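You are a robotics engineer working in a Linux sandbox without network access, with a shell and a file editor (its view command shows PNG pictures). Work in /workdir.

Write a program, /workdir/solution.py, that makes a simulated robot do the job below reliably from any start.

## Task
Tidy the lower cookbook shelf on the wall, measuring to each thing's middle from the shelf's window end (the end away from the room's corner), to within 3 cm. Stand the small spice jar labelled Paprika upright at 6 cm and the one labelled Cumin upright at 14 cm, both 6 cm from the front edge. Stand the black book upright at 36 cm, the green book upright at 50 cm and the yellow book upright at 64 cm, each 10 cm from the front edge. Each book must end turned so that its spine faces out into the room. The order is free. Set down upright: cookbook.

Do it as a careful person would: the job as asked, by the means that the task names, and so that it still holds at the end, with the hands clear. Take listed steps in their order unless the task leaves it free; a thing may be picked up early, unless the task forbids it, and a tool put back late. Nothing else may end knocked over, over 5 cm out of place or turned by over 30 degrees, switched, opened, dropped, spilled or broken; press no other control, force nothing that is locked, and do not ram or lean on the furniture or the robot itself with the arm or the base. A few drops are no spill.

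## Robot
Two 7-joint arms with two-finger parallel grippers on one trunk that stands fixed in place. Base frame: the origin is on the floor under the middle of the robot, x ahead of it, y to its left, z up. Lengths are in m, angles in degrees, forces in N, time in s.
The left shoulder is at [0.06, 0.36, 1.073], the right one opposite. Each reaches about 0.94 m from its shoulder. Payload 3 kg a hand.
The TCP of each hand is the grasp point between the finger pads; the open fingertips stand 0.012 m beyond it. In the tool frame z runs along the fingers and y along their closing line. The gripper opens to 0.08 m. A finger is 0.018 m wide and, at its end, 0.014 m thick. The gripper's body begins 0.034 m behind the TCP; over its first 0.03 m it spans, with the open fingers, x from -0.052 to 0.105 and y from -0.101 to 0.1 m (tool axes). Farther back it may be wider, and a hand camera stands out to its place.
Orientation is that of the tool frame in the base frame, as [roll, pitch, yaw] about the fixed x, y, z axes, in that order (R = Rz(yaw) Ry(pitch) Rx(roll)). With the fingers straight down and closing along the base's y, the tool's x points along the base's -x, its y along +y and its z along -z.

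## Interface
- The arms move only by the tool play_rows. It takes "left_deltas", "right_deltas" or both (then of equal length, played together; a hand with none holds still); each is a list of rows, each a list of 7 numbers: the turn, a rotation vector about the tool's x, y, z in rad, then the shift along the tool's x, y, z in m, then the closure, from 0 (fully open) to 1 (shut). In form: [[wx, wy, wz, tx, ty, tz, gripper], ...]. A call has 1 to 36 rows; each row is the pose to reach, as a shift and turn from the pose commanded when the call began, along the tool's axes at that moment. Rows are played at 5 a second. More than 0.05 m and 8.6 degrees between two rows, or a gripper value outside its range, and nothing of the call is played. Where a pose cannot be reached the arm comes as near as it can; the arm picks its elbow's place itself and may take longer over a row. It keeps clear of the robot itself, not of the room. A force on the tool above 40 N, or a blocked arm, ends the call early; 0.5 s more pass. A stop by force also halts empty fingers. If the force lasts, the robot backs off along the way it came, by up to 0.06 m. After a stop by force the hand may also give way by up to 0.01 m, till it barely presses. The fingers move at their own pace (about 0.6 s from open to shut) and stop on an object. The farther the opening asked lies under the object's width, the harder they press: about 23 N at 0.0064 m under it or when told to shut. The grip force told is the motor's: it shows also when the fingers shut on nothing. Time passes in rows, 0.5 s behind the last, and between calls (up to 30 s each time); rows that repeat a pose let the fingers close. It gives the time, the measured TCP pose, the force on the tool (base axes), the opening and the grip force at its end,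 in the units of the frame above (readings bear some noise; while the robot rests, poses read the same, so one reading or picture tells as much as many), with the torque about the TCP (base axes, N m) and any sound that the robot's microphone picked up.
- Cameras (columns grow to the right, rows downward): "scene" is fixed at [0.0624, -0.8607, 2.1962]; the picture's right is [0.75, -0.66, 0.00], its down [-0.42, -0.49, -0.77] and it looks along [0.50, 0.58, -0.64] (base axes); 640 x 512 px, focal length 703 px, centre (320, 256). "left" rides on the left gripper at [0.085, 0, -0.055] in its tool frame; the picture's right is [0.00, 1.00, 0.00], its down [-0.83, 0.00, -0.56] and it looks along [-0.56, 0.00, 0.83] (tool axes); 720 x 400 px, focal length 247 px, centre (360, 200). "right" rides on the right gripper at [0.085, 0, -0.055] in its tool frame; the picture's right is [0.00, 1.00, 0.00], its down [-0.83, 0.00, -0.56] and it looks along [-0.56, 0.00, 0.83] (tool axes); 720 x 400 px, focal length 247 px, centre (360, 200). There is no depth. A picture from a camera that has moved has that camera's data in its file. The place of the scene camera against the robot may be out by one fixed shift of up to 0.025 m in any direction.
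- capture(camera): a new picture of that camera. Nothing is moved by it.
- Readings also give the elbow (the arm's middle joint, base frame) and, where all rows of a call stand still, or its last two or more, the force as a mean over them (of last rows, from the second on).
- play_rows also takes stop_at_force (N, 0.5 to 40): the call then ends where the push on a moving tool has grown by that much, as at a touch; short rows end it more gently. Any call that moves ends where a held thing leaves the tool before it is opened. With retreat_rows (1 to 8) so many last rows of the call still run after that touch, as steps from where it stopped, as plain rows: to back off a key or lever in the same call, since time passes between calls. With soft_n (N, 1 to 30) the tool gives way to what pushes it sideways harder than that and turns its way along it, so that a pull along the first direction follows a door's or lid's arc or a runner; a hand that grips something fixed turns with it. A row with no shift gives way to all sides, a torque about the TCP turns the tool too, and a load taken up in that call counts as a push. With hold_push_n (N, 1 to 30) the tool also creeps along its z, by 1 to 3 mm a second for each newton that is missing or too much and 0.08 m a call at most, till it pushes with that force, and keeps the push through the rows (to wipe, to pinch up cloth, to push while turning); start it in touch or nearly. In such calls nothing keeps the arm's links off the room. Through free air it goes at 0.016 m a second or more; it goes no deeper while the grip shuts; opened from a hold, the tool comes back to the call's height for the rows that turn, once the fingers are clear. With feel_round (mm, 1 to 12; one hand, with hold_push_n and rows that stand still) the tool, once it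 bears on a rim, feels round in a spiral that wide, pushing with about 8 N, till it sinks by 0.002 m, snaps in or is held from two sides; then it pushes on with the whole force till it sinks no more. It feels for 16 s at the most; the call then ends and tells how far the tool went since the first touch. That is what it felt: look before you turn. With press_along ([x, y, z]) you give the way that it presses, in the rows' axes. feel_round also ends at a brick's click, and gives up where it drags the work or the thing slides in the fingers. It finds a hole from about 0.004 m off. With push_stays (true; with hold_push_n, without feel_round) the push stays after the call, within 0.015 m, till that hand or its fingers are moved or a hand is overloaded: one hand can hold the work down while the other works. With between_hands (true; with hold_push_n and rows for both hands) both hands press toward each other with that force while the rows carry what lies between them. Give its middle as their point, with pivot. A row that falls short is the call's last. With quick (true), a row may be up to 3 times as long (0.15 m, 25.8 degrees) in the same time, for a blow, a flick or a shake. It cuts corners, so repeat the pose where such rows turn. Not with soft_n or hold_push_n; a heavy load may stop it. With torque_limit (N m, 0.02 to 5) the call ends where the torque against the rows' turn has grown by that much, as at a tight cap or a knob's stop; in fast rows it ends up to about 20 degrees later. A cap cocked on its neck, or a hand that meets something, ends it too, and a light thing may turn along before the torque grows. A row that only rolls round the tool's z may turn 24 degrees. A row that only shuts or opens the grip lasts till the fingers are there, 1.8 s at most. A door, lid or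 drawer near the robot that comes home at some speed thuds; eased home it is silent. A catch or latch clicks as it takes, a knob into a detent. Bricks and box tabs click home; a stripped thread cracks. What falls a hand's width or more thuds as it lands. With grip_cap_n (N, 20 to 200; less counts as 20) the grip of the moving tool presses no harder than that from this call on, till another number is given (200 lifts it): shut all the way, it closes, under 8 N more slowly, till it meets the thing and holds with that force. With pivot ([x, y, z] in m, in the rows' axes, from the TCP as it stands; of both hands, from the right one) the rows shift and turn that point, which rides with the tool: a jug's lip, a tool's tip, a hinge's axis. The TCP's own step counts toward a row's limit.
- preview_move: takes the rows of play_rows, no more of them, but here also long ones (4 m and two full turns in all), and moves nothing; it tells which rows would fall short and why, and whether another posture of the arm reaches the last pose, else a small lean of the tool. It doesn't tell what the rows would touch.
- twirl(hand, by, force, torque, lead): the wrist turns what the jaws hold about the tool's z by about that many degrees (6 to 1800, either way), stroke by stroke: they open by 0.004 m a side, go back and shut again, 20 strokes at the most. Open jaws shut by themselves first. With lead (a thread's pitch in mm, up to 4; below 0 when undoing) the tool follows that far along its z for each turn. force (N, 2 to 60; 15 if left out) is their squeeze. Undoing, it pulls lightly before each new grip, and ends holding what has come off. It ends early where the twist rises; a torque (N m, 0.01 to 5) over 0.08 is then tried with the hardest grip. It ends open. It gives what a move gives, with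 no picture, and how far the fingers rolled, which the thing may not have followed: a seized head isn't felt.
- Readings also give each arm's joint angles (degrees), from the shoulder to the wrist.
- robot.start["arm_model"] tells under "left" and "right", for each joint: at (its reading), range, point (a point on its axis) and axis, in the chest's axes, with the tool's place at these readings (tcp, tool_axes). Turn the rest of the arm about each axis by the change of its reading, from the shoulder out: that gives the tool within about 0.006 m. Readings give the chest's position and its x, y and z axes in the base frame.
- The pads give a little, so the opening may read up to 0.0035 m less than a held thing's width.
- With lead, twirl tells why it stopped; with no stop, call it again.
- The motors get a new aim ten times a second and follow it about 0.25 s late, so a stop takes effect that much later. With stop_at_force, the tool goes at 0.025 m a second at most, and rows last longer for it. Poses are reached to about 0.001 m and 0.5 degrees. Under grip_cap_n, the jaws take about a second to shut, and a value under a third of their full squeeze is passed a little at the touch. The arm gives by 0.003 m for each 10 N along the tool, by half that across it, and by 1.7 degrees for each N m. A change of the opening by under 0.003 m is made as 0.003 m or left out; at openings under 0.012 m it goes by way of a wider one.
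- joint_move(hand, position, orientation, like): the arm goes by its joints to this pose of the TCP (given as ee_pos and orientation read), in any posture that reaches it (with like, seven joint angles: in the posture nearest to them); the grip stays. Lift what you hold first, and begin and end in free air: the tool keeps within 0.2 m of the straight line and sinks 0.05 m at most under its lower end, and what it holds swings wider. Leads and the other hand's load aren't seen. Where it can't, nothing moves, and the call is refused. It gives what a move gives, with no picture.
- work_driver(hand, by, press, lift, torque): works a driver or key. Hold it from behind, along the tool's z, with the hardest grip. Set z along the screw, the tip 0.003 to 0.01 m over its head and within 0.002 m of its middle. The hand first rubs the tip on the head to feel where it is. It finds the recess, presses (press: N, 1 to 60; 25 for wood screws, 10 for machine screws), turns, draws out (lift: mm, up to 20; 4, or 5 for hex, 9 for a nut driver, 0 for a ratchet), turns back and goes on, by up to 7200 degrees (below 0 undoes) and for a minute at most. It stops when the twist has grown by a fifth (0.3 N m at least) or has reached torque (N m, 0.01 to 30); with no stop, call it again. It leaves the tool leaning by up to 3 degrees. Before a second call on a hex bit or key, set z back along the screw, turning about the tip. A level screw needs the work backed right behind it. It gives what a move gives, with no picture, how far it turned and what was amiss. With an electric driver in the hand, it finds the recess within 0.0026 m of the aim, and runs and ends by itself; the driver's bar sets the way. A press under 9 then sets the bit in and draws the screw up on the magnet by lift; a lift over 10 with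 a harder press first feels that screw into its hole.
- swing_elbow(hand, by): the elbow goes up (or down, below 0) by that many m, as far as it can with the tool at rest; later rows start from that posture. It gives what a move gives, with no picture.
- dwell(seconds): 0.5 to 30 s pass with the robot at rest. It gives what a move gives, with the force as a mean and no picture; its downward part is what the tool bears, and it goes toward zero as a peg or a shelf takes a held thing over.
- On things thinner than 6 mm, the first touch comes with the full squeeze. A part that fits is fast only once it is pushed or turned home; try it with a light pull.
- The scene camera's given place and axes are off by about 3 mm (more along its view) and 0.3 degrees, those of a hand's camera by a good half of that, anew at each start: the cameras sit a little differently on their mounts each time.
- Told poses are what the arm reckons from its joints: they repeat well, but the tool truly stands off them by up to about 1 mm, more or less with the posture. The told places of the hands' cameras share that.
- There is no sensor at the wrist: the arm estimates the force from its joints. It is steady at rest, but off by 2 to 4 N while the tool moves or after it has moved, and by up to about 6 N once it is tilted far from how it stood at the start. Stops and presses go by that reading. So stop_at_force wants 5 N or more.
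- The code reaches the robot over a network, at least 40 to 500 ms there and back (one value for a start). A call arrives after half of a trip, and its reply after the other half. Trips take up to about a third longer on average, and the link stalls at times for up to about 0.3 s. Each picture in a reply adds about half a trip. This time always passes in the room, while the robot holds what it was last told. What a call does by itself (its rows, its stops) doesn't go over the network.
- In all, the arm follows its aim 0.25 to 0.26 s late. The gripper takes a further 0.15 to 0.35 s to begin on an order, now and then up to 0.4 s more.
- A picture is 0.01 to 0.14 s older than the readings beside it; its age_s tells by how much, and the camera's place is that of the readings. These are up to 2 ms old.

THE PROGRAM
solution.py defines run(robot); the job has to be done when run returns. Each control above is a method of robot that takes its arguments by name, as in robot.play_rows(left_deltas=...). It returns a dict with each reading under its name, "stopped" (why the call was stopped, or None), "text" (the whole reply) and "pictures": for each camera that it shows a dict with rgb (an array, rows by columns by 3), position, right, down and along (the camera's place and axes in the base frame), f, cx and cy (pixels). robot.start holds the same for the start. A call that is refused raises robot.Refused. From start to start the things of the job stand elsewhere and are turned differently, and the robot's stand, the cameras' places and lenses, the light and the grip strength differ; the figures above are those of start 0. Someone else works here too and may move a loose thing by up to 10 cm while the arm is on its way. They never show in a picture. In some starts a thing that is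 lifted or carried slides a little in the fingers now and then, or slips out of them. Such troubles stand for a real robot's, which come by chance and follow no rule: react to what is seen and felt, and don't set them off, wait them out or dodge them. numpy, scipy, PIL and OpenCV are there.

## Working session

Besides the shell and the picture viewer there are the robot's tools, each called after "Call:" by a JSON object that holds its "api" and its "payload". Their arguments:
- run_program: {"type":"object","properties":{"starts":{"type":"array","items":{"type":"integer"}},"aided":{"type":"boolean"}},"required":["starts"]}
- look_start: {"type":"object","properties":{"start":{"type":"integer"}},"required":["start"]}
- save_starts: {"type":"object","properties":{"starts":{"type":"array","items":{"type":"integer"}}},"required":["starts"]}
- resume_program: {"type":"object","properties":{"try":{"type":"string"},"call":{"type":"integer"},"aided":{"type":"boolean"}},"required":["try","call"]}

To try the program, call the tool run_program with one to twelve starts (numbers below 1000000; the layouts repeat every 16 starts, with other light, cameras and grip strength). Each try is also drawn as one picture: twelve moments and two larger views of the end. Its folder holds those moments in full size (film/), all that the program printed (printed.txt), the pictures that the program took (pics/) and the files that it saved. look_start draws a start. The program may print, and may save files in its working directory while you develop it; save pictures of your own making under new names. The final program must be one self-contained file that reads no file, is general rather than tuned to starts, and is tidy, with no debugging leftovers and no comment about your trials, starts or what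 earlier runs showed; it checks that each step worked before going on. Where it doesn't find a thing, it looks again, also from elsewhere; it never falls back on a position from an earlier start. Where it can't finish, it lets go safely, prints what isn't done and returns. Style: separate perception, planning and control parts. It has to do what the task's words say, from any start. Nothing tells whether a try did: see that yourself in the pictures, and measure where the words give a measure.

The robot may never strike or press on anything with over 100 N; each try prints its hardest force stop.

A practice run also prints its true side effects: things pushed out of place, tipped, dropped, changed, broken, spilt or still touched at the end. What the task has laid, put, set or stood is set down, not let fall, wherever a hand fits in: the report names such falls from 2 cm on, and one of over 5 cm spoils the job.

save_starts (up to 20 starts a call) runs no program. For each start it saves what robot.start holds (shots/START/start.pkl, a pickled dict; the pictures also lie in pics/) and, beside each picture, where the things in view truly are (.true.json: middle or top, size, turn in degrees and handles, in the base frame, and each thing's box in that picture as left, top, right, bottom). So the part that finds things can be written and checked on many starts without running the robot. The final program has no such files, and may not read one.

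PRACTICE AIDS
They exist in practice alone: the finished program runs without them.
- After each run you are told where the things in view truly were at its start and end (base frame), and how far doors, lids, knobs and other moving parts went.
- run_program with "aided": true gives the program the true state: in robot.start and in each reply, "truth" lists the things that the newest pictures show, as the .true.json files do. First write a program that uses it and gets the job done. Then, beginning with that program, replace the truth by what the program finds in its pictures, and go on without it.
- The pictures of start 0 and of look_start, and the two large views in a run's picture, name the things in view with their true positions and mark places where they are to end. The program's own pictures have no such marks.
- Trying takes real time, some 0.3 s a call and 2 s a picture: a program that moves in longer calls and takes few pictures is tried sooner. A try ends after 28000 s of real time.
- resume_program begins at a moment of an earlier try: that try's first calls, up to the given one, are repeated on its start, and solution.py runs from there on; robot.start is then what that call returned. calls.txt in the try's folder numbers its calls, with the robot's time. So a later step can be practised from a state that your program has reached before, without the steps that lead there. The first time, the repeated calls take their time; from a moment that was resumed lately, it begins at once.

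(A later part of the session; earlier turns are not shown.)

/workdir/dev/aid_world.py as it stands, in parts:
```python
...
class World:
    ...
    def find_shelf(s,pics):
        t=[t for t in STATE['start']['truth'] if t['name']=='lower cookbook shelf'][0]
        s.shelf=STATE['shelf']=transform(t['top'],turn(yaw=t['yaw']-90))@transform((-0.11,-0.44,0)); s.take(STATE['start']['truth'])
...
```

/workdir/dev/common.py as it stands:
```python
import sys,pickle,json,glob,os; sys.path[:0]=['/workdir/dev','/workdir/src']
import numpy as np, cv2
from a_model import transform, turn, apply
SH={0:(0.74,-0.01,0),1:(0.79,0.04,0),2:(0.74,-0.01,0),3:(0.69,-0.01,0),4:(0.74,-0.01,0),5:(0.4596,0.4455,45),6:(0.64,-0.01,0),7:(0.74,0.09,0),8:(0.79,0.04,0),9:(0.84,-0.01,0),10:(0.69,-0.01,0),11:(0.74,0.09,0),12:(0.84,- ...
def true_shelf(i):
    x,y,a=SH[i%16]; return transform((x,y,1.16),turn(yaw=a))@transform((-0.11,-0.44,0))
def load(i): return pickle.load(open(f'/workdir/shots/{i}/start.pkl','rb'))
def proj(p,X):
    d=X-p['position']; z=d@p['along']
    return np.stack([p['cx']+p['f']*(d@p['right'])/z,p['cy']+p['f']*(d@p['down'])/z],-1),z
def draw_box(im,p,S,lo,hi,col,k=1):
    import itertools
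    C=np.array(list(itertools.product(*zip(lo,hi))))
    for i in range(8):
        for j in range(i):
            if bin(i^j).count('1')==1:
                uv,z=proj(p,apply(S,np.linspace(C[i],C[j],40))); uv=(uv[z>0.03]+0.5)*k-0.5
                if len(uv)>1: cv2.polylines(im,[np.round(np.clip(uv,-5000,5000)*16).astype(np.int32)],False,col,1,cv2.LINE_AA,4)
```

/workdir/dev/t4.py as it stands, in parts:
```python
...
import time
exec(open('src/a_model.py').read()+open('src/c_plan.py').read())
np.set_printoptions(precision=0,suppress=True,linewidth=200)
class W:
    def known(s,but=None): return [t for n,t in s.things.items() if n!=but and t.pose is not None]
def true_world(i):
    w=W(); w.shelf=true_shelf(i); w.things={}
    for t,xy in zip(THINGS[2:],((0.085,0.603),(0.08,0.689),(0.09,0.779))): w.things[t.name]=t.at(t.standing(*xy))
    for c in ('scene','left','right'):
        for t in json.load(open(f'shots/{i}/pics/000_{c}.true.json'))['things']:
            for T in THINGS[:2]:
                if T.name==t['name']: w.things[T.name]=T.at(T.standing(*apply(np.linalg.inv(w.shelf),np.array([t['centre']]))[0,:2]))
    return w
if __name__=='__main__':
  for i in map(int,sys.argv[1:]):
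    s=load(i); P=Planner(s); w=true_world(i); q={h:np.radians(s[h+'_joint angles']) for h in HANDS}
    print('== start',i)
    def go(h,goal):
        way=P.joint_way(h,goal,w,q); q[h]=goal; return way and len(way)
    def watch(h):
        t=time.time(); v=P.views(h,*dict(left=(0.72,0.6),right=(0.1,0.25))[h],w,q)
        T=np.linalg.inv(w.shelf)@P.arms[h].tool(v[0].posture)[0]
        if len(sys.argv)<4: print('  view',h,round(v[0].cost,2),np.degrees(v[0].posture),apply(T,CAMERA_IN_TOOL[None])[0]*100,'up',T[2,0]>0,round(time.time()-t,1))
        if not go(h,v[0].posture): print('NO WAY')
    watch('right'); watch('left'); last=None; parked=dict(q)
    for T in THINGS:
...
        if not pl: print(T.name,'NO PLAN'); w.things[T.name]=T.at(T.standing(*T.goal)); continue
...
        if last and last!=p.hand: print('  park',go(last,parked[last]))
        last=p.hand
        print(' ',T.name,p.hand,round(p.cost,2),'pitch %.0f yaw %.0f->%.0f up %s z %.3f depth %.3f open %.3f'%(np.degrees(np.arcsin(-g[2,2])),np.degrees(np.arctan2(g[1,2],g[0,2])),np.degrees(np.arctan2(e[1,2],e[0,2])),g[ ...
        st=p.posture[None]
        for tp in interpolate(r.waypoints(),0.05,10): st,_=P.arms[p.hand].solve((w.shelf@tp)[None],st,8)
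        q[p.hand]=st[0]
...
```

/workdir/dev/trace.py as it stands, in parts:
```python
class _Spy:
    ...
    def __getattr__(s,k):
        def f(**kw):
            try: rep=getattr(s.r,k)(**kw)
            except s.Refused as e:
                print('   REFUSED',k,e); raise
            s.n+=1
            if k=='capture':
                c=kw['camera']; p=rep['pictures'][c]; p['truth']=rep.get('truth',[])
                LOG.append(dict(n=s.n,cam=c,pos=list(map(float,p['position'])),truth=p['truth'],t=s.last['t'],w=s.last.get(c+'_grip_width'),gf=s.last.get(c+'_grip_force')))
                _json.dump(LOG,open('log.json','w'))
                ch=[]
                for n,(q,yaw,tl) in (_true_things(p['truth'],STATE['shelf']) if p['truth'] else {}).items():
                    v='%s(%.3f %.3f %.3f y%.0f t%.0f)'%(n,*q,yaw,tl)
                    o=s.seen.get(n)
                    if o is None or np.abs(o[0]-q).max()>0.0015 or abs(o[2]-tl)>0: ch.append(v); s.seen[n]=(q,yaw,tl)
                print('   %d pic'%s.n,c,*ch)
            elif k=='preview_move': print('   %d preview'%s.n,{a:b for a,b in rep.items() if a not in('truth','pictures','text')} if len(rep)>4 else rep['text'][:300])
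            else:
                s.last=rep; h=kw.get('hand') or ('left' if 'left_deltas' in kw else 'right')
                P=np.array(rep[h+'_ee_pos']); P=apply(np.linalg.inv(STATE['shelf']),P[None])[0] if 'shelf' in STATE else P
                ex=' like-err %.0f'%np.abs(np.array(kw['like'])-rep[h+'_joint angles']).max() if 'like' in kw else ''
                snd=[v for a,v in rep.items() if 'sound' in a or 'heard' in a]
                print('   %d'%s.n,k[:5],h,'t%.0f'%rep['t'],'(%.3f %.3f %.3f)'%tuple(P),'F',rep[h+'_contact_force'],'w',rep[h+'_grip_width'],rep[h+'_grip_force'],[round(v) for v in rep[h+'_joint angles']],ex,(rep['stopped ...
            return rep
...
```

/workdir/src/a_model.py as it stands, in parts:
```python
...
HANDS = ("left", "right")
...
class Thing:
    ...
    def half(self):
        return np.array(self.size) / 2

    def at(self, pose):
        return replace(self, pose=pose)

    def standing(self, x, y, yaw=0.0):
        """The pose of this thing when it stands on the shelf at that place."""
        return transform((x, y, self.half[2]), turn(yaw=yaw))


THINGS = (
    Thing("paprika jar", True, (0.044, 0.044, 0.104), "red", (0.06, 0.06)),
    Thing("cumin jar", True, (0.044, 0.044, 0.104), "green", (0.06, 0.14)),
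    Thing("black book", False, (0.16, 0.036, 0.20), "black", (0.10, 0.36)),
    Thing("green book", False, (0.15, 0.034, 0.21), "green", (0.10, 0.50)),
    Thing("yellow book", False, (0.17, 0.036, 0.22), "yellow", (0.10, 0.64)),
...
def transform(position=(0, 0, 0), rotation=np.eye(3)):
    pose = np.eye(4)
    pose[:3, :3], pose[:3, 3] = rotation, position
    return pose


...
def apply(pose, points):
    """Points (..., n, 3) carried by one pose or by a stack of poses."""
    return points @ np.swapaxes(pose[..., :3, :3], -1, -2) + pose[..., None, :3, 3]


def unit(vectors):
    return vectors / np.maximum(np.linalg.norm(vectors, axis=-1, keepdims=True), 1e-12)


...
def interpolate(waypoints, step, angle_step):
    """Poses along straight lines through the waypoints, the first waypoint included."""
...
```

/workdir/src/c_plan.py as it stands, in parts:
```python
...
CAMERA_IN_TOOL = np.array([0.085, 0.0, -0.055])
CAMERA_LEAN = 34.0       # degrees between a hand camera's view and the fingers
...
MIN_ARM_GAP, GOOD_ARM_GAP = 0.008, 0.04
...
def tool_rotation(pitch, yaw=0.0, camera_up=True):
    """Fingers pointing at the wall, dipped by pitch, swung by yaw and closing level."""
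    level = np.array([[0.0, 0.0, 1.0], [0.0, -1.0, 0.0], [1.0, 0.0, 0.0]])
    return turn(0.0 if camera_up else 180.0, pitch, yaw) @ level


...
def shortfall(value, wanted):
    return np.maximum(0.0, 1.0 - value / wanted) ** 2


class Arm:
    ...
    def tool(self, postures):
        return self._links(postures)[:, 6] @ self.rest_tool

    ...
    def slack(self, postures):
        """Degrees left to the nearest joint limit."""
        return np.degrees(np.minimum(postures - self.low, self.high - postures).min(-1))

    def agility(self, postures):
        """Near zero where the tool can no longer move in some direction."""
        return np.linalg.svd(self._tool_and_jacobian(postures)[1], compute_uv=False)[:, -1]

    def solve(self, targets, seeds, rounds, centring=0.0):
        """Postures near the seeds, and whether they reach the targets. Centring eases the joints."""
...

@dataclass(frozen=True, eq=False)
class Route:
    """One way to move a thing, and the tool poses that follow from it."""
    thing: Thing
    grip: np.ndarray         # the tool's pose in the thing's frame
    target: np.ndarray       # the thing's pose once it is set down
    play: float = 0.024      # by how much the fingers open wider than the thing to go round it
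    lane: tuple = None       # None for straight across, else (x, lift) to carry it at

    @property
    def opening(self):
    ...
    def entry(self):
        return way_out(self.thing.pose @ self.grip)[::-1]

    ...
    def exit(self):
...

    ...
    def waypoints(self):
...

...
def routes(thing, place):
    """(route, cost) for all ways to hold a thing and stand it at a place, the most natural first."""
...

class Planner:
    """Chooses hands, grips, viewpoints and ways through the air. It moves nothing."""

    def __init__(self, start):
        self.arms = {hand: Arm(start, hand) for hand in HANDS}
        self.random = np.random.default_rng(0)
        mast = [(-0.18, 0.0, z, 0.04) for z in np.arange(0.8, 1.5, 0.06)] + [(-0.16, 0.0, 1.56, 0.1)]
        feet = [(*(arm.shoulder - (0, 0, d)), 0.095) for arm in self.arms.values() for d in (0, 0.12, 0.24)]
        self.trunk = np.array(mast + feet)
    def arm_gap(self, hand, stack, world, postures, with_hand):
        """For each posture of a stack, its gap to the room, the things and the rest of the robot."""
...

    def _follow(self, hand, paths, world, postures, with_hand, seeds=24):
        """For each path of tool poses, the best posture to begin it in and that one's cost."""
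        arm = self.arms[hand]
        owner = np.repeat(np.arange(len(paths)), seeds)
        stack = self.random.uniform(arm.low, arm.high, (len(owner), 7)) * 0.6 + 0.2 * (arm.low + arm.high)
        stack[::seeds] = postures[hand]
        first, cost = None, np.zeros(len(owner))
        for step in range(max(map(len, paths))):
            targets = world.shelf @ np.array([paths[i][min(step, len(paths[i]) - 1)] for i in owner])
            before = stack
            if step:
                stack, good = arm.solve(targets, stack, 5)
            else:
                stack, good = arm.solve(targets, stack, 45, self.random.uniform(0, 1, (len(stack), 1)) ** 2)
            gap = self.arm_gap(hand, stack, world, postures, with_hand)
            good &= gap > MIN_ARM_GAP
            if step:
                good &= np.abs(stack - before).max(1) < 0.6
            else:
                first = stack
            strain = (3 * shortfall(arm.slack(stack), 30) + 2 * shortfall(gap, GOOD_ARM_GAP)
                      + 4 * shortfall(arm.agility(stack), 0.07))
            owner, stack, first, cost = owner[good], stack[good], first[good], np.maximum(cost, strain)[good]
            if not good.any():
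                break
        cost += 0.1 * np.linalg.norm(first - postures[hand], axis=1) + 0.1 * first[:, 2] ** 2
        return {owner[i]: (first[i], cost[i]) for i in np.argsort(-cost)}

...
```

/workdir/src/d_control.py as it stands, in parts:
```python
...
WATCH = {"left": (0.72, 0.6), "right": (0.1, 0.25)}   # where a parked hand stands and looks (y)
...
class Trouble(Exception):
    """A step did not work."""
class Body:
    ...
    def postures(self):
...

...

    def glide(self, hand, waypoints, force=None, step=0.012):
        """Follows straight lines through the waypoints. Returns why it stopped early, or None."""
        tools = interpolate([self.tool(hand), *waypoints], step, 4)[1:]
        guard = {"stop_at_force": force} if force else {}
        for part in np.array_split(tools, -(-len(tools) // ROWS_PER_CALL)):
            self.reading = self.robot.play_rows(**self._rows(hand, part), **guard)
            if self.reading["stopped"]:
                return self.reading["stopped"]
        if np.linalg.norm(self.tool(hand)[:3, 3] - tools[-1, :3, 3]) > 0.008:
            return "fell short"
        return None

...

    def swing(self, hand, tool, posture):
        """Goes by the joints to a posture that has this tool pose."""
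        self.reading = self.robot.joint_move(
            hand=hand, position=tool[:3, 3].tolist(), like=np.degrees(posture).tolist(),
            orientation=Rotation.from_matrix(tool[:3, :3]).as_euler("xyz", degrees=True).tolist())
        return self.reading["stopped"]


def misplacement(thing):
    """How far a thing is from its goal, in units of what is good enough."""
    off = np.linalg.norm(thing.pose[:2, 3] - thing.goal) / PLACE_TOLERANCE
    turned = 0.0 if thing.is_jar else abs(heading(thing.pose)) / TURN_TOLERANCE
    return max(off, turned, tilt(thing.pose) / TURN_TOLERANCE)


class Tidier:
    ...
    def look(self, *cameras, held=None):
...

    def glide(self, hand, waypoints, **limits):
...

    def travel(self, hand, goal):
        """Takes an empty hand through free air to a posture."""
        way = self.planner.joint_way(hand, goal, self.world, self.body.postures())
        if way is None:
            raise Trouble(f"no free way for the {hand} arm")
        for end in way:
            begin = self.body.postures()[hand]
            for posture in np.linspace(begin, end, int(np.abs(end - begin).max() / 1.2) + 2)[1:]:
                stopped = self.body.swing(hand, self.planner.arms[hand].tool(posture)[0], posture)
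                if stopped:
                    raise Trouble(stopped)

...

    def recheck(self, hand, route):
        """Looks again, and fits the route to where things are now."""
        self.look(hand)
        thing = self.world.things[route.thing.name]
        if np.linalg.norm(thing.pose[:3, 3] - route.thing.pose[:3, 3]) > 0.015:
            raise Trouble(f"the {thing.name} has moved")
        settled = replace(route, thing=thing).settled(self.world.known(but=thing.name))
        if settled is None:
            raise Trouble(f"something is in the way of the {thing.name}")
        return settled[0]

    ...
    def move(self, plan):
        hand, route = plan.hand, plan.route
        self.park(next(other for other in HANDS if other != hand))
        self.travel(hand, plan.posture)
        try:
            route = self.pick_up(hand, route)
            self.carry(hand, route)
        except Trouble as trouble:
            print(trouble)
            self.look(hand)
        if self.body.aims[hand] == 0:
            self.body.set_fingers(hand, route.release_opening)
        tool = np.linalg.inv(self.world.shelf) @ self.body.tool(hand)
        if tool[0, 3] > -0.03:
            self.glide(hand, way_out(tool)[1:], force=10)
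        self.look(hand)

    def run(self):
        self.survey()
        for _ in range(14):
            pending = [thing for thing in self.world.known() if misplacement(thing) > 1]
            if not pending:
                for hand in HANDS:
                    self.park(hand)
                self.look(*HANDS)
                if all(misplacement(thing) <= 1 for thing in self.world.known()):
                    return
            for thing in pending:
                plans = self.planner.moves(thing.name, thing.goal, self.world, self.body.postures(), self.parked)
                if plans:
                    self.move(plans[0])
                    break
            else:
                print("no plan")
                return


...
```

Call:
{"api": "run_program", "payload": {"starts": [5], "aided": true}}

```text
start 5: the program ran to its end; ended at 14 s after 10 calls; force stops 0; side effects: none; picture: runs/007_start5/film.png
truly, at the start (base frame, m): paprika jar middle [0.521, 0.322, 1.209], turned 16.0 degrees; lower cookbook shelf top [0.46, 0.445, 1.16], turned 135.0 degrees; cumin jar middle [0.407, 0.45, 1.209], turned -135.0 degrees; cookbook middle [0.327, 0.543, 1.26], turned -45.0 degrees; cookbook middle [0.262, 0.6, 1.265], turned -45.0 degrees; cookbook middle [0.206, 0.671, 1.27], turned -45.0 degrees; cumin jar flip lid middle [0.406, 0.451, 1.261], turned to -0.0 degrees (shut 0.0, open 125.0); paprika jar flip lid middle [0.521, 0.321, 1.261], turned to -0.0 degrees (shut 0.0, open 125.0); cookbook middle [0.235, 0.655, 1.531], turned -43.0 degrees; woven basket middle [0.618, 0.25, 1.57], turned -45.0 degrees
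truly, at the end (base frame, m): paprika jar middle [0.521, 0.322, 1.209], turned 16.0 degrees; lower cookbook shelf top [0.46, 0.445, 1.16], turned 135.0 degrees; cumin jar middle [0.407, 0.45, 1.209], turned -135.0 degrees; cookbook middle [0.327, 0.543, 1.26], turned -45.0 degrees; cookbook middle [0.262, 0.6, 1.265], turned -45.0 degrees; cookbook middle [0.206, 0.671, 1.27], turned -45.0 degrees; cookbook middle [0.235, 0.655, 1.531], turned -43.0 degrees; paprika jar flip lid middle [0.521, 0.321, 1.261], turned to -0.0 degrees (shut 0.0, open 125.0); woven basket middle [0.618, 0.25, 1.57], turned -45.0 degrees; cumin jar flip lid middle [0.406, 0.451, 1.261], turned to -0.0 degrees (shut 0.0, open 125.0)
truly, parts that move: cumin jar flip lid turns from 0 (shut) to 125 (open) degrees: -0 at the start, -0 to -0 on the way, -0 at the end; paprika jar flip lid turns from 0 (shut) to 125 (open) degrees: -0 at the start, -0 to -0 on the way, -0 at the end
goal [-16. -72.  -3. 106.  -7. 117.   2.] [-0.206  0.291  1.249]
{'stopped': None, 'text': 'every row is in reach', 'every row is in reach': '', 'pictures': {}}
None [-6.4, -72.5, -2.2, 106.1, -11.4, 118.0, 8.8] [-0.2149, 0.3317, 1.247]
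every row is in reach
[ -9. -72.  -3. 106. -10. 118.   7.] [-9.3, -72.3, -2.6, 106.2, -10.2, 117.5, 6.6] [-0.213, 0.319, 1.2471] 10.7
every row is in reach
[-12. -72.  -3. 106.  -9. 117.   4.] [-12.4, -72.2, -3.0, 106.3, -8.8, 117.1, 4.2] [-0.2099, 0.3051, 1.2479] 12.1
every row is in reach
[-16. -72.  -3. 106.  -7. 117.   2.] [-15.1, -72.1, -3.3, 106.4, -7.6, 116.8, 2.2] [-0.207, 0.293, 1.2489] 13.6
t: 13.6
left_ee_pos: [0.0923, 0.4231, 1.4725]
left_orientation: [179.9, 28.8, -155.8]
left_contact_force: [2.0, -0.7, 0.9]
left_torque: [-0.01, 0.34, 0.05]
left_grip_width: 0.0799
left_grip_force: 0.0
left_joint angles: [-15.1, -72.1, -3.3, 106.4, -7.6, 116.8, 2.2]
left_elbow: [-0.207, 0.293, 1.2489
```

```bash
cd /workdir; python3 - <<'EOF'
s=open('src/c_plan.py').read()
a=s.index("@dataclass(frozen=True, eq=False)\nclass Plan:"); b=s.index("class Planner")
s=s[:a]+'''@dataclass(frozen=True, eq=False)
class Plan:
    """A way through the air for one hand, and the route that begins at its end."""
    hand: str
    cost: float
    postures: np.ndarray     # that the arm should pass through on the way
    route: Route = None


'''+s[b:]
a=s.index("    def _follow(")
s=s[:a]+'''    def _strain(self, hand, stack, world, postures, with_hand):
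        """How awkward each posture is, and its gap."""
        arm, gap = self.arms[hand], self.arm_gap(hand, stack, world, postures, with_hand)
        return (3 * shortfall(arm.slack(stack), 30) + 2 * shortfall(gap, GOOD_ARM_GAP)
                + 4 * shortfall(arm.agility(stack), 0.09)), gap

    def follow(self, hand, stack, paths, world, postures):
        """The worst strain of each posture on its path of tool poses, infinite where it cannot
        follow. The arm follows rows with the least joint motion, as is done here."""
        worst = np.zeros(len(stack))
        alive = np.arange(len(stack))
        for step in range(max(map(len, paths))):
            targets = world.shelf @ np.array([paths[i][min(step, len(paths[i]) - 1)] for i in alive])
            after, good = self.arms[hand].solve(targets, stack, 5)
            strain, gap = self._strain(hand, after, world, postures, False)
            good &= (gap > MIN_ARM_GAP) & (np.abs(after - stack).max(1) < 0.5)
            worst[alive] = np.where(good, np.maximum(worst[alive], strain), np.inf)
            alive, stack = alive[good], after[good]
            if not good.any():
                break
        return worst

    def _openings(self, hand, paths, world, postures, seeds):
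        """(cost, index of the path, posture) for postures in which the paths can be begun."""
        arm = self.arms[hand]
        owner = np.repeat(np.arange(len(paths)), seeds)
        stack = 0.6 * self.random.uniform(arm.low, arm.high, (len(owner), 7)) + 0.2 * (arm.low + arm.high)
        stack[:, [0, 2]] = postures[hand][[0, 2]] + self.random.normal(0, 0.4, (len(owner), 2))
        stack[::seeds] = postures[hand]
        centring = self.random.uniform(0, 1, (len(owner), 1)) ** 2
        stack, good = arm.solve(world.shelf @ np.array([paths[i][0] for i in owner]), stack, 45, centring)
        good &= self.arm_gap(hand, stack, world, postures, True) > MIN_ARM_GAP
        if not good.any():
            return []
        owner, stack = owner[good], stack[good]
        cost = self.follow(hand, stack, [paths[i] for i in owner], world, postures)
        cost += 0.1 * np.linalg.norm(stack - postures[hand], axis=1) + 0.1 * stack[:, 2] ** 2
        return [entry for entry in zip(cost, owner, stack) if np.isfinite(entry[0])]

    def _approach(self, hand, goal, path, world, postures, tries=48):
        """The best (cost, postures) from where the arm is to the start of a path, or None.
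        Curves toward the goal posture only suggest the tool's way; the arm is made to track it."""
        arm, start = self.arms[hand], postures[hand]
        span = np.abs(goal - start).max()
        shares = np.linspace(0, 1, int(span / 0.12) + 8)[1:, None, None]
        bends = self.random.normal(0, 1, (tries, 7)) * np.linspace(0, 0.25 + 0.25 * span, tries)[:, None]
        curves = start + shares * (goal - start) + 4 * shares * (1 - shares) * bends
        ends = np.array([start, goal])
        start_gap, goal_gap = self.arm_gap(hand, ends, world, postures, True)
        trail, worst = np.tile(start, (tries, 1, 1)), np.zeros(tries)
        good = np.ones(tries, bool)
        for share, curve in zip(shares.ravel(), curves):
            stack, reached = arm.solve(arm.tool(curve), trail[:, -1], 5)
            strain, gap = self._strain(hand, stack, world, postures, True)
            needed = min(0.02, min(start_gap + 0.03 * share, goal_gap + 0.03 * (1 - share)) - 0.008)
            good &= reached & (gap > needed) & (np.abs(stack - trail[:, -1]).max(1) < 0.4)
            trail, worst = np.concatenate([trail, stack[:, None]], 1), np.maximum(worst, strain)
        if not good.any():
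            return None
        trail, worst = trail[good], worst[good]
        cost = (self.follow(hand, trail[:, -1], [path] * len(trail), world, postures) + 0.4 * worst
                + 0.1 * np.linalg.norm(np.diff(trail, axis=1), axis=2).sum(1) + 0.1 * trail[:, -1, 2] ** 2)
        return (cost.min(), trail[cost.argmin(), 1:]) if np.isfinite(cost.min()) else None

    def _plans(self, hand, jobs, world, postures, seeds, wanted=4):
        """Plans for the most promising of some jobs, each a (cost, path of tool poses, route)."""
        openings = self._openings(hand, [path for _, path, _ in jobs], world, postures, seeds)
        plans, tried = [], []
        for _, i, goal in sorted(openings, key=lambda entry: entry[0] + jobs[entry[1]][0]):
            if len(plans) == wanted or len(tried) == 3 * wanted:
                break
            if all(np.abs(goal - other).max() > (0.5 if i == j else 0.15) for j, other in tried):
                tried.append((i, goal))
                cost, path, route = jobs[i]
                if found := self._approach(hand, goal, path, world, postures):
                    plans.append(Plan(hand, cost + found[0], found[1], route))
        return plans

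    def moves(self, name, place, world, postures, parked, batch=14):
        """Plans that stand a thing at a place while the other arm is parked, the best first."""
        others, plans = world.known(but=name), []
        candidates = routes(world.things[name], place)
        for first in range(0, len(candidates), batch):
            if any(plan.cost < candidates[first][1] + 0.8 for plan in plans):
                break
            settled = [(route.settled(others), cost) for route, cost in candidates[first:first + batch]]
            jobs = [(cost + found[1], interpolate(found[0].waypoints(), 0.05, 12), found[0])
                    for found, cost in settled if found]
            for hand in HANDS if jobs else ():
                plans += self._plans(hand, jobs, world, {**parked, hand: postures[hand]}, seeds=20)
        return sorted(plans, key=lambda plan: plan.cost)

    def views(self, hand, eye_y, aim_y, world, postures):
        """Plans that bring a hand's camera before the shelf near eye_y, looking at aim_y."""
        jobs = []
        for back, aside, up, camera_up in itertools.product(
                (0.2, 0.26, 0.32), (-0.12, 0.0, 0.12), (0.2, 0.26, 0.32), (True, False)):
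            eye = np.array([-back, eye_y + aside, up])
            sight = unit(np.array([0.06, aim_y, 0.06]) - eye)
            lean = 4 - CAMERA_LEAN if camera_up else CAMERA_LEAN - 10
            rotation = tool_rotation(np.degrees(np.arcsin(-sight[2])) + lean,
                                     np.degrees(np.arctan2(sight[1], sight[0])), camera_up)
            cost = 3 * abs(back - 0.26) + 4 * abs(aside) + 3 * abs(up - 0.26) + 0.4 * (not camera_up)
            jobs.append((cost, [transform(eye - rotation @ CAMERA_IN_TOOL, rotation)], None))
        return sorted(self._plans(hand, jobs, world, postures, seeds=6, wanted=6), key=lambda plan: plan.cost)


'''
open('src/c_plan.py','w').write(s)
s=open('dev/t4.py').read()
a=s.index("if __name__")
s=s[:a]+'''if __name__=='__main__':
  for i in map(int,sys.argv[1:]):
    s=load(i); P=Planner(s); w=true_world(i); q={h:np.radians(s[h+'_joint angles']) for h in HANDS}
    print('== start',i); parked={}
    def watch(h):
        t=time.time(); v=P.views(h,*dict(left=(0.72,0.6),right=(0.1,0.25))[h],w,q)
        if not v: print('NO VIEW'); return
        T=np.linalg.inv(w.shelf)@P.arms[h].tool(v[0].postures[-1])[0]; q[h]=parked[h]=v[0].postures[-1]
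        if len(sys.argv)<5: print('  view',h,round(v[0].cost,2),np.degrees(q[h]),apply(T,CAMERA_IN_TOOL[None])[0]*100,'up',T[2,0]>0,round(time.time()-t,1))
    watch('right'); watch('left'); last=None
    for T in THINGS:
        t=time.time(); pl=P.moves(T.name,T.goal,w,q,parked)
        if not pl: print(T.name,'NO PLAN'); w.things[T.name]=T.at(T.standing(*T.goal)); continue
        p=pl[0]; r=p.route; g=r.entry[-1]; e=r.exit[0]
        if last and last!=p.hand: watch(last)
        last=p.hand
        st=p.postures[-1:]; a=P.arms[p.hand]; sl=99; ag=9
        for tp in interpolate(r.waypoints(),0.05,10): st,_=a.solve((w.shelf@tp)[None],st,8); sl=min(sl,a.slack(st)[0]); ag=min(ag,a.agility(st)[0])
        print(' ',T.name[:6],p.hand,round(p.cost,2),'p%.0f y%.0f->%.0f up %d z %.3f d %.3f'%(np.degrees(np.arcsin(-g[2,2])),np.degrees(np.arctan2(g[1,2],g[0,2])),np.degrees(np.arctan2(e[1,2],e[0,2])),g[2,0]>0,g[2,3],r.grip[0,3]+T.half[0]),np.degrees(p.postures[-1]),'sl %.0f/%.0f ag %.3f/%.3f'%(a.slack(p.postures).min(),sl,a.agility(p.postures).min(),ag),round(time.time()-t,1))
        q[p.hand]=st[0]
        w.things[T.name]=T.at(r.target)
'''
open('dev/t4.py','w').write(s)
EOF
python3 dev/t4.py 5 6 11; python3 dev/t4.py 9 0 13 12
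```

```text
== start 5
  view right 0.28 [ 23. -29.  11. 134. 113.  42.  67.] [-26.  10.  26.] up True 0.9
  view left 0.69 [ -7. -72.  -2. 106. -11. 118.   9.] [-26.  72.  32.] up False 0.7
  paprik right 1.4 p22 y-15->-25 up 1 z 0.069 d 0.019 [ -41.  -33.   88.  110.   -9.    8. -134.] sl 41/33 ag 0.086/0.072 4.0
  cumin  right 2.19 p22 y15->-25 up 1 z 0.069 d 0.019 [  12.   24.   65.   94.  -86.   21. -109.] sl 20/47 ag 0.023/0.063 3.6
  black  right 0.81 p-0 y0->0 up 1 z 0.100 d 0.023 [  46.   39.   54.   79. -129.   56.  -76.] sl 35/26 ag 0.070/0.070 1.8
  view right 0.7 [ 31. -30.   5. 128.  92.  36.  86.] [-26.  10.  32.] up True 1.6
  green  left 2.93 p40 y0->0 up 0 z 0.192 d 0.011 [-21. -86.  -5. 140. -22.  77.  16.] sl 13/13 ag 0.133/0.139 2.6
  yellow left 2.53 p40 y0->0 up 0 z 0.202 d 0.023 [-19. -86. -15. 133. -29.  81.   9.] sl 13/13 ag 0.140/0.142 1.0
== start 6
  view right 0.56 [ 33. -57. -12. 123.  -9.  77.  -2.] [-26.  10.  26.] up False 0.6
  view left 0.52 [ 22. -52.   1. 122.  -0.  74.   2.] [-26.  72.  26.] up False 0.6
  paprik right 0.85 p22 y-15->0 up 1 z 0.069 d 0.019 [ 77. -54. -28. 147. -91.  75. -90.] sl 27/21 ag 0.133/0.088 1.9
  view right 0.74 [ 39. -58. -13. 122. -13.  78.   1.] [-26.  10.  26.] up False 0.9
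  cumin  left 0.58 p12 y0->-25 up 1 z 0.065 d 0.019 [ 23.  -8.  33. 120. -88.  52. -70.] sl 49/54 ag 0.117/0.085 2.8
  view left 0.68 [ 21. -52.   1. 122.  -0.  74.   1.] [-26.  72.  26.] up False 0.8
  black  right 0.47 p-0 y0->0 up 1 z 0.100 d 0.023 [  52.    4.   11.  110. -102.   66.  -63.] sl 45/30 ag 0.125/0.095 2.5
  green  right 0.49 p-0 y0->0 up 1 z 0.100 d 0.023 [  54.   18.   15.   93. -102.   72.  -69.] sl 32/47 ag 0.102/0.112 1.9
  yellow right 0.59 p-0 y0->0 up 1 z 0.100 d 0.029 [  59.   36.   17.   68. -103.   76.  -77.] sl 52/46 ag 0.090/0.062 1.7
== start 11
  view right 0.54 [ 35. -37.  -9. 114.  -6.  66.   1.] [-26.  10.  26.] up False 0.6
  view left 0.56 [ 29. -42. -17. 115.  -7.  70.  -7.] [-26.  72.  26.] up False 0.7
  paprik right 0.53 p12 y0->-25 up 1 z 0.065 d 0.019 [ 34.  -4.   8. 117. -97.  41. -69.] sl 57/34 ag 0.097/0.087 2.0
  view right 0.59 [  42.  -58.  -25.  147. -138.    3.  -63.] [-26.  10.  26.] up True 0.7
  cumin  left 1.05 p12 y60->0 up 1 z 0.065 d 0.021 [ 39.  -3.  10. 112. -71. 103. -66.] sl 59/60 ag 0.122/0.087 3.8
  view left 1.07 [ 10. -39.  -7. 115.   6.  70. -17.] [-26.  72.  26.] up False 0.9
  black  right 0.66 p-0 y0->0 up 1 z 0.100 d 0.023 [  52.   30.    9.   76. -103.   63.  -73.] sl 27/47 ag 0.065/0.079 2.7
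  view right 0.63 [ 44. -38. -14. 113. -13.  67.   6.] [-26.  10.  26.] up False 0.9
  green  left 1.16 p8 y0->0 up 1 z 0.100 d 0.013 [  68.  -57.  -56.  140. -130.   35.  -89.] sl 21/29 ag 0.090/0.089 2.6
  yellow left 0.4 p8 y0->0 up 1 z 0.100 d 0.025 [  66.  -68.  -62.  138. -128.   31. -105.] sl 28/28 ag 0.085/0.085 0.9
== start 9
  paprik right 1.1 p12 y30->-0 up 1 z 0.065 d 0.019 [-64. -33.  82. 113. 128.  24.  80.] sl 19/27 ag 0.073/0.070 1.4
  cumin  right 1.52 p12 y45->-0 up 1 z 0.065 d 0.020 [-66. -34.  85. 110. 124.  36.  83.] sl 27/22 ag 0.083/0.061 5.0
  black  left 0.76 p-0 y0->0 up 1 z 0.100 d 0.023 [   8.   -4.   11.  116. -136.   29.  -39.] sl 28/27 ag 0.076/0.069 3.1
  green  left 2.09 p8 y0->0 up 1 z 0.100 d 0.019 [   6.   -7.    2.  114. -137.   12.  -41.] sl 27/26 ag 0.046/0.041 2.2
  yellow left 1.65 p34 y0->0 up 0 z 0.198 d 0.021 [ 13. -12.  -9. 107.  -9.  29.   9.] sl 61/57 ag 0.079/0.068 2.1
== start 0
  paprik right 1.21 p22 y15->-25 up 1 z 0.069 d 0.019 [  85.  -56.  -55.  137. -103.   39. -111.] sl 19/34 ag 0.092/0.083 2.6
  cumin  right 0.26 p12 y0->0 up 1 z 0.065 d 0.019 [  94.  -34.  -54.  133. -118.   53.  -75.] sl 33/30 ag 0.116/0.083 1.5
  black  right 0.45 p-0 y0->0 up 1 z 0.100 d 0.023 [  80.   15.  -30.   98. -100.   51.  -63.] sl 35/36 ag 0.088/0.085 2.2
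  green  right 0.51 p-0 y0->0 up 1 z 0.100 d 0.023 [ 75.  28. -24.  79. -91.  53. -70.] sl 41/52 ag 0.097/0.079 1.9
  yellow left 1.68 p22 y0->0 up 1 z 0.175 d 0.013 [  54.  -42.  -40.  130.  -77.   29. -124.] sl 31/44 ag 0.082/0.066 2.1
== start 13
  paprik right 1.0 p22 y15->-0 up 1 z 0.069 d 0.019 [  66.  -59.  -36.  150.  -90.   37. -112.] sl 24/21 ag 0.088/0.065 2.1
  cumin  left 0.57 p12 y0->0 up 1 z 0.065 d 0.019 [ 37. -16.  14. 128. -91.  48. -69.] sl 46/46 ag 0.109/0.066 2.9
  black  right 0.53 p-0 y0->0 up 1 z 0.100 d 0.023 [  30.    5.   35.  111. -104.   68.  -64.] sl 42/31 ag 0.121/0.085 2.8
  green  right 0.55 p-0 y0->0 up 1 z 0.100 d 0.023 [  36.   21.   38.   93. -108.   77.  -70.] sl 37/47 ag 0.088/0.111 1.7
  yellow right 0.64 p-0 y0->0 up 1 z 0.100 d 0.029 [  49.   39.   34.   68. -113.   81.  -79.] sl 51/46 ag 0.089/0.062 1.6
== start 12
  paprik right 0.94 p12 y60->25 up 1 z 0.065 d 0.021 [ -1. -10.  19. 121.  99.  43.  71.] sl 31/43 ag 0.083/0.075 4.7
  cumin  right 1.35 p12 y15->-25 up 1 z 0.065 d 0.019 [ -16.   12.   52.  102. -115.   24.  -69.] sl 48/46 ag 0.066/0.066 4.3
  black  right 0.55 p-0 y0->0 up 1 z 0.100 d 0.023 [   7.   36.   55.   83. -126.   65.  -75.] sl 38/31 ag 0.078/0.082 1.9
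  green  left 2.23 p8 y0->0 up 1 z 0.100 d 0.019 [  -1.   -7.    9.  113. -138.   11.  -40.] sl 26/26 ag 0.045/0.042 3.3
  yellow left 1.64 p34 y0->0 up 0 z 0.198 d 0.021 [  8. -12.  -4. 107.  -7.  29.   8.] sl 59/57 ag 0.080/0.068 2.8
```

```bash
cd /workdir; python3 - <<'EOF'
s=open('src/d_control.py').read()
a=s.index("    def swing("); b=s.index("def misplacement")
s=s[:a].rstrip()+"\n\n\n"+s[b:]
s=s.replace("def glide(self, hand, waypoints, force=None, step=0.012):","def glide(self, hand, waypoints, force=None, step=0.012, angle_step=4):").replace("step, 4)[1:]","step, angle_step)[1:]")
a=s.index("    def travel("); b=s.index("    def recheck(")
s=s[:a]+'''    def travel(self, plan):
        """Takes an empty hand through free air, as long as the arm keeps to the planned postures."""
        arm = self.planner.arms[plan.hand]
        for leg in np.array_split(plan.postures, -(-len(plan.postures) // 8)):
            if stopped := self.body.glide(plan.hand, arm.tool(leg), step=0.04, angle_step=8):
                raise Trouble(stopped)
            print('      dev', np.degrees(np.abs(self.body.postures()[plan.hand] - leg[-1]).max()).round())
            if np.abs(self.body.postures()[plan.hand] - leg[-1]).max() > 0.3:
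                raise Trouble(f"the {plan.hand} arm took another posture")

    def is_parked(self, hand):
        return hand in self.parked and np.abs(self.body.postures()[hand] - self.parked[hand]).max() < 0.1

    def park(self, hand):
        if not self.is_parked(hand):
            self.travel(self.planner.views(hand, *WATCH[hand], self.world, self.body.postures())[0])
            self.parked[hand] = self.body.postures()[hand]

    def survey(self):
        self.world.find_shelf(self.body.reading["pictures"])
        for hand in ("right", "left"):
            self.park(hand)
        self.look(*HANDS)

'''+s[b:]
s=s.replace("""        self.park(next(other for other in HANDS if other != hand))
        self.travel(hand, plan.posture)
        try:
""","""        idle = next(other for other in HANDS if other != hand)
        if not self.is_parked(idle):
            return self.park(idle)
        try:
            self.travel(plan)
""").replace("range(14)","range(20)")
open('src/d_control.py','w').write(s)
s=open('dev/trace.py').read()
s=s.replace("{a:b for a,b in rep.items() if a not in('truth','pictures','text')} if len(rep)>4 else rep['text'][:300]","rep['text'][:400]")
open('dev/trace.py','w').write(s)
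EOF
cat src/a_model.py dev/aid_world.py src/c_plan.py src/d_control.py dev/trace.py > solution.py
```

```text
(no output)
```

Call:
{"api": "run_program", "payload": {"starts": [5], "aided": true}}

```text
start 5: the program ran to its end; ended at 336 s after 150 calls; force stops 0; side effects: none; picture: runs/008_start5/film.png
truly, at the start (base frame, m): paprika jar middle [0.521, 0.322, 1.209], turned 16.0 degrees; lower cookbook shelf top [0.46, 0.445, 1.16], turned 135.0 degrees; cumin jar middle [0.407, 0.45, 1.209], turned -135.0 degrees; cookbook middle [0.327, 0.543, 1.26], turned -45.0 degrees; cookbook middle [0.262, 0.6, 1.265], turned -45.0 degrees; cookbook middle [0.206, 0.671, 1.27], turned -45.0 degrees; cumin jar flip lid middle [0.406, 0.451, 1.261], turned to -0.0 degrees (shut 0.0, open 125.0); paprika jar flip lid middle [0.521, 0.321, 1.261], turned to -0.0 degrees (shut 0.0, open 125.0); cookbook middle [0.235, 0.655, 1.531], turned -43.0 degrees; woven basket middle [0.618, 0.25, 1.57], turned -45.0 degrees
truly, at the end (base frame, m): paprika jar middle [0.693, 0.141, 1.209], turned 6.0 degrees; cumin jar middle [0.636, 0.197, 1.209], turned -175.0 degrees; cookbook middle [0.51, 0.381, 1.26], turned -45.0 degrees; cookbook middle [0.411, 0.48, 1.265], turned -45.0 degrees; cookbook middle [0.311, 0.579, 1.27], turned -45.0 degrees; cookbook middle [0.235, 0.655, 1.531], turned -43.0 degrees; cumin jar flip lid middle [0.636, 0.197, 1.261], turned to -0.0 degrees (shut 0.0, open 125.0); paprika jar flip lid middle [0.693, 0.14, 1.261], turned to -0.0 degrees (shut 0.0, open 125.0); woven basket middle [0.618, 0.25, 1.57], turned -45.0 degrees
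truly, parts that move: cumin jar flip lid turns from 0 (shut) to 125 (open) degrees: -0 at the start, -0 to -0 on the way, -0 at the end; paprika jar flip lid turns from 0 (shut) to 125 (open) degrees: -0 at the start, -0 to -0 on the way, -0 at the end; waffle iron lid turns from 0 (shut) to 100 (open) degrees: -0 at the start, -0 to -0 on the way, -0 at the end
 [0.4, 0.0, 0.7] w 0.0499 0.1 [38, -5, 36, 128, -15, 47, 2]  
      dev 1.0
   124 play_ right t286 (-0.257 0.375 -0.056) F [0.4, 1.1, -0.2] w 0.0499 0.1 [38, -14, 28, 132, 28, 45, 21]  
      dev 1.0
   125 play_ right t289 (-0.215 0.291 0.062) F [1.5, 1.1, 0.5] w 0.0499 0.1 [37, -22, 14, 134, 73, 42, 42]  
      dev 0.0
   126 play_ right t292 (-0.210 0.124 0.176) F [2.2, 1.2, 0.8] w 0.0499 0.0 [35, -29, 2, 133, 112, 37, 64]  
      dev 1.0
MOVE yellow book left cost 2.38 pitch 40 yaw 0 up False z 0.202 depth 0.023 None to [0.1  0.64]
   127 play_ left t296 (-0.119 0.498 0.312) F [1.0, 0.3, 2.0] w 0.0499 0.1 [-16, -61, 0, 113, 23, 99, 29]  
      dev 1.0
   128 play_ left t299 (-0.046 0.779 0.257) F [1.4, -3.6, 3.5] w 0.0499 0.0 [-34, -83, -15, 135, -17, 76, -2]  
      dev 0.0
   129 pic left
   130 play_ left t301 (-0.047 0.779 0.257) F [1.5, -3.6, 2.5] w 0.0619 0.0 [-34, -82, -15, 135, -17, 76, -1]  
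   131 preview every row is in reach
   132 play_ left t303 (-0.014 0.779 0.238) F [-0.4, -4.3, 3.3] w 0.0619 0.1 [-33, -81, -16, 139, -18, 70, -1]  
   133 pic left
   134 play_ left t307 (0.029 0.780 0.201) F [-0.3, -2.7, 2.2] w 0.0619 0.1 [-33, -78, -20, 144, -20, 62, 0]  
   135 pic left
   136 play_ left t309 (0.029 0.780 0.201) F [0.4, -3.5, 2.4] w 0.036 42.9 [-33, -78, -20, 144, -20, 62, 0]  
   137 play_ left t311 (0.029 0.779 0.212) F [0.1, -1.9, -8.2] w 0.036 43.1 [-33, -77, -19, 142, -20, 64, 0]  
   138 pic left yellow book(0.085 0.779 0.116 y0 t4)
   139 play_ left t315 (0.041 0.710 0.216) F [-1.4, -2.6, -4.7] w 0.036 43.2 [-32, -76, -11, 145, -17, 59, 7]  
   140 pic left yellow book(0.093 0.710 0.118 y0 t6)
   141 play_ left t319 (0.053 0.640 0.214) F [-2.7, -1.6, 1.4] w 0.036 43.1 [-32, -72, -2, 145, -15, 57, 15]  
   142 pic left yellow book(0.107 0.644 0.117 y1 t5)
   143 play_ left t322 (0.037 0.640 0.203) F [-2.7, -2.6, 2.9] w 0.036 43.1 [-31, -75, -2, 147, -13, 60, 14]  
   144 play_ left t324 (0.038 0.640 0.203) F [0.2, -3.4, 2.1] w 0.0521 0.0 [-31, -75, -2, 147, -13, 60, 14]  
   145 play_ left t329 (-0.045 0.641 0.264) F [1.1, -3.5, 2.1] w 0.0521 0.0 [-30, -79, 1, 135, -10, 76, 13]  
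   146 pic left yellow book(0.099 0.640 0.110 y0 t0)
   147 play_ left t333 (-0.069 0.612 0.238) F [1.3, 0.5, 1.3] w 0.0521 0.1 [-20, -68, -3, 123, -1, 102, 5]  
      dev 0.0
   148 play_ left t335 (-0.165 0.685 0.312) F [1.1, -0.9, 1.6] w 0.0521 0.0 [-19, -72, -4, 106, -6, 117, -1]  
      dev 0.0
   149 pic left
   150 pic right
END cpu 27 real 551
```

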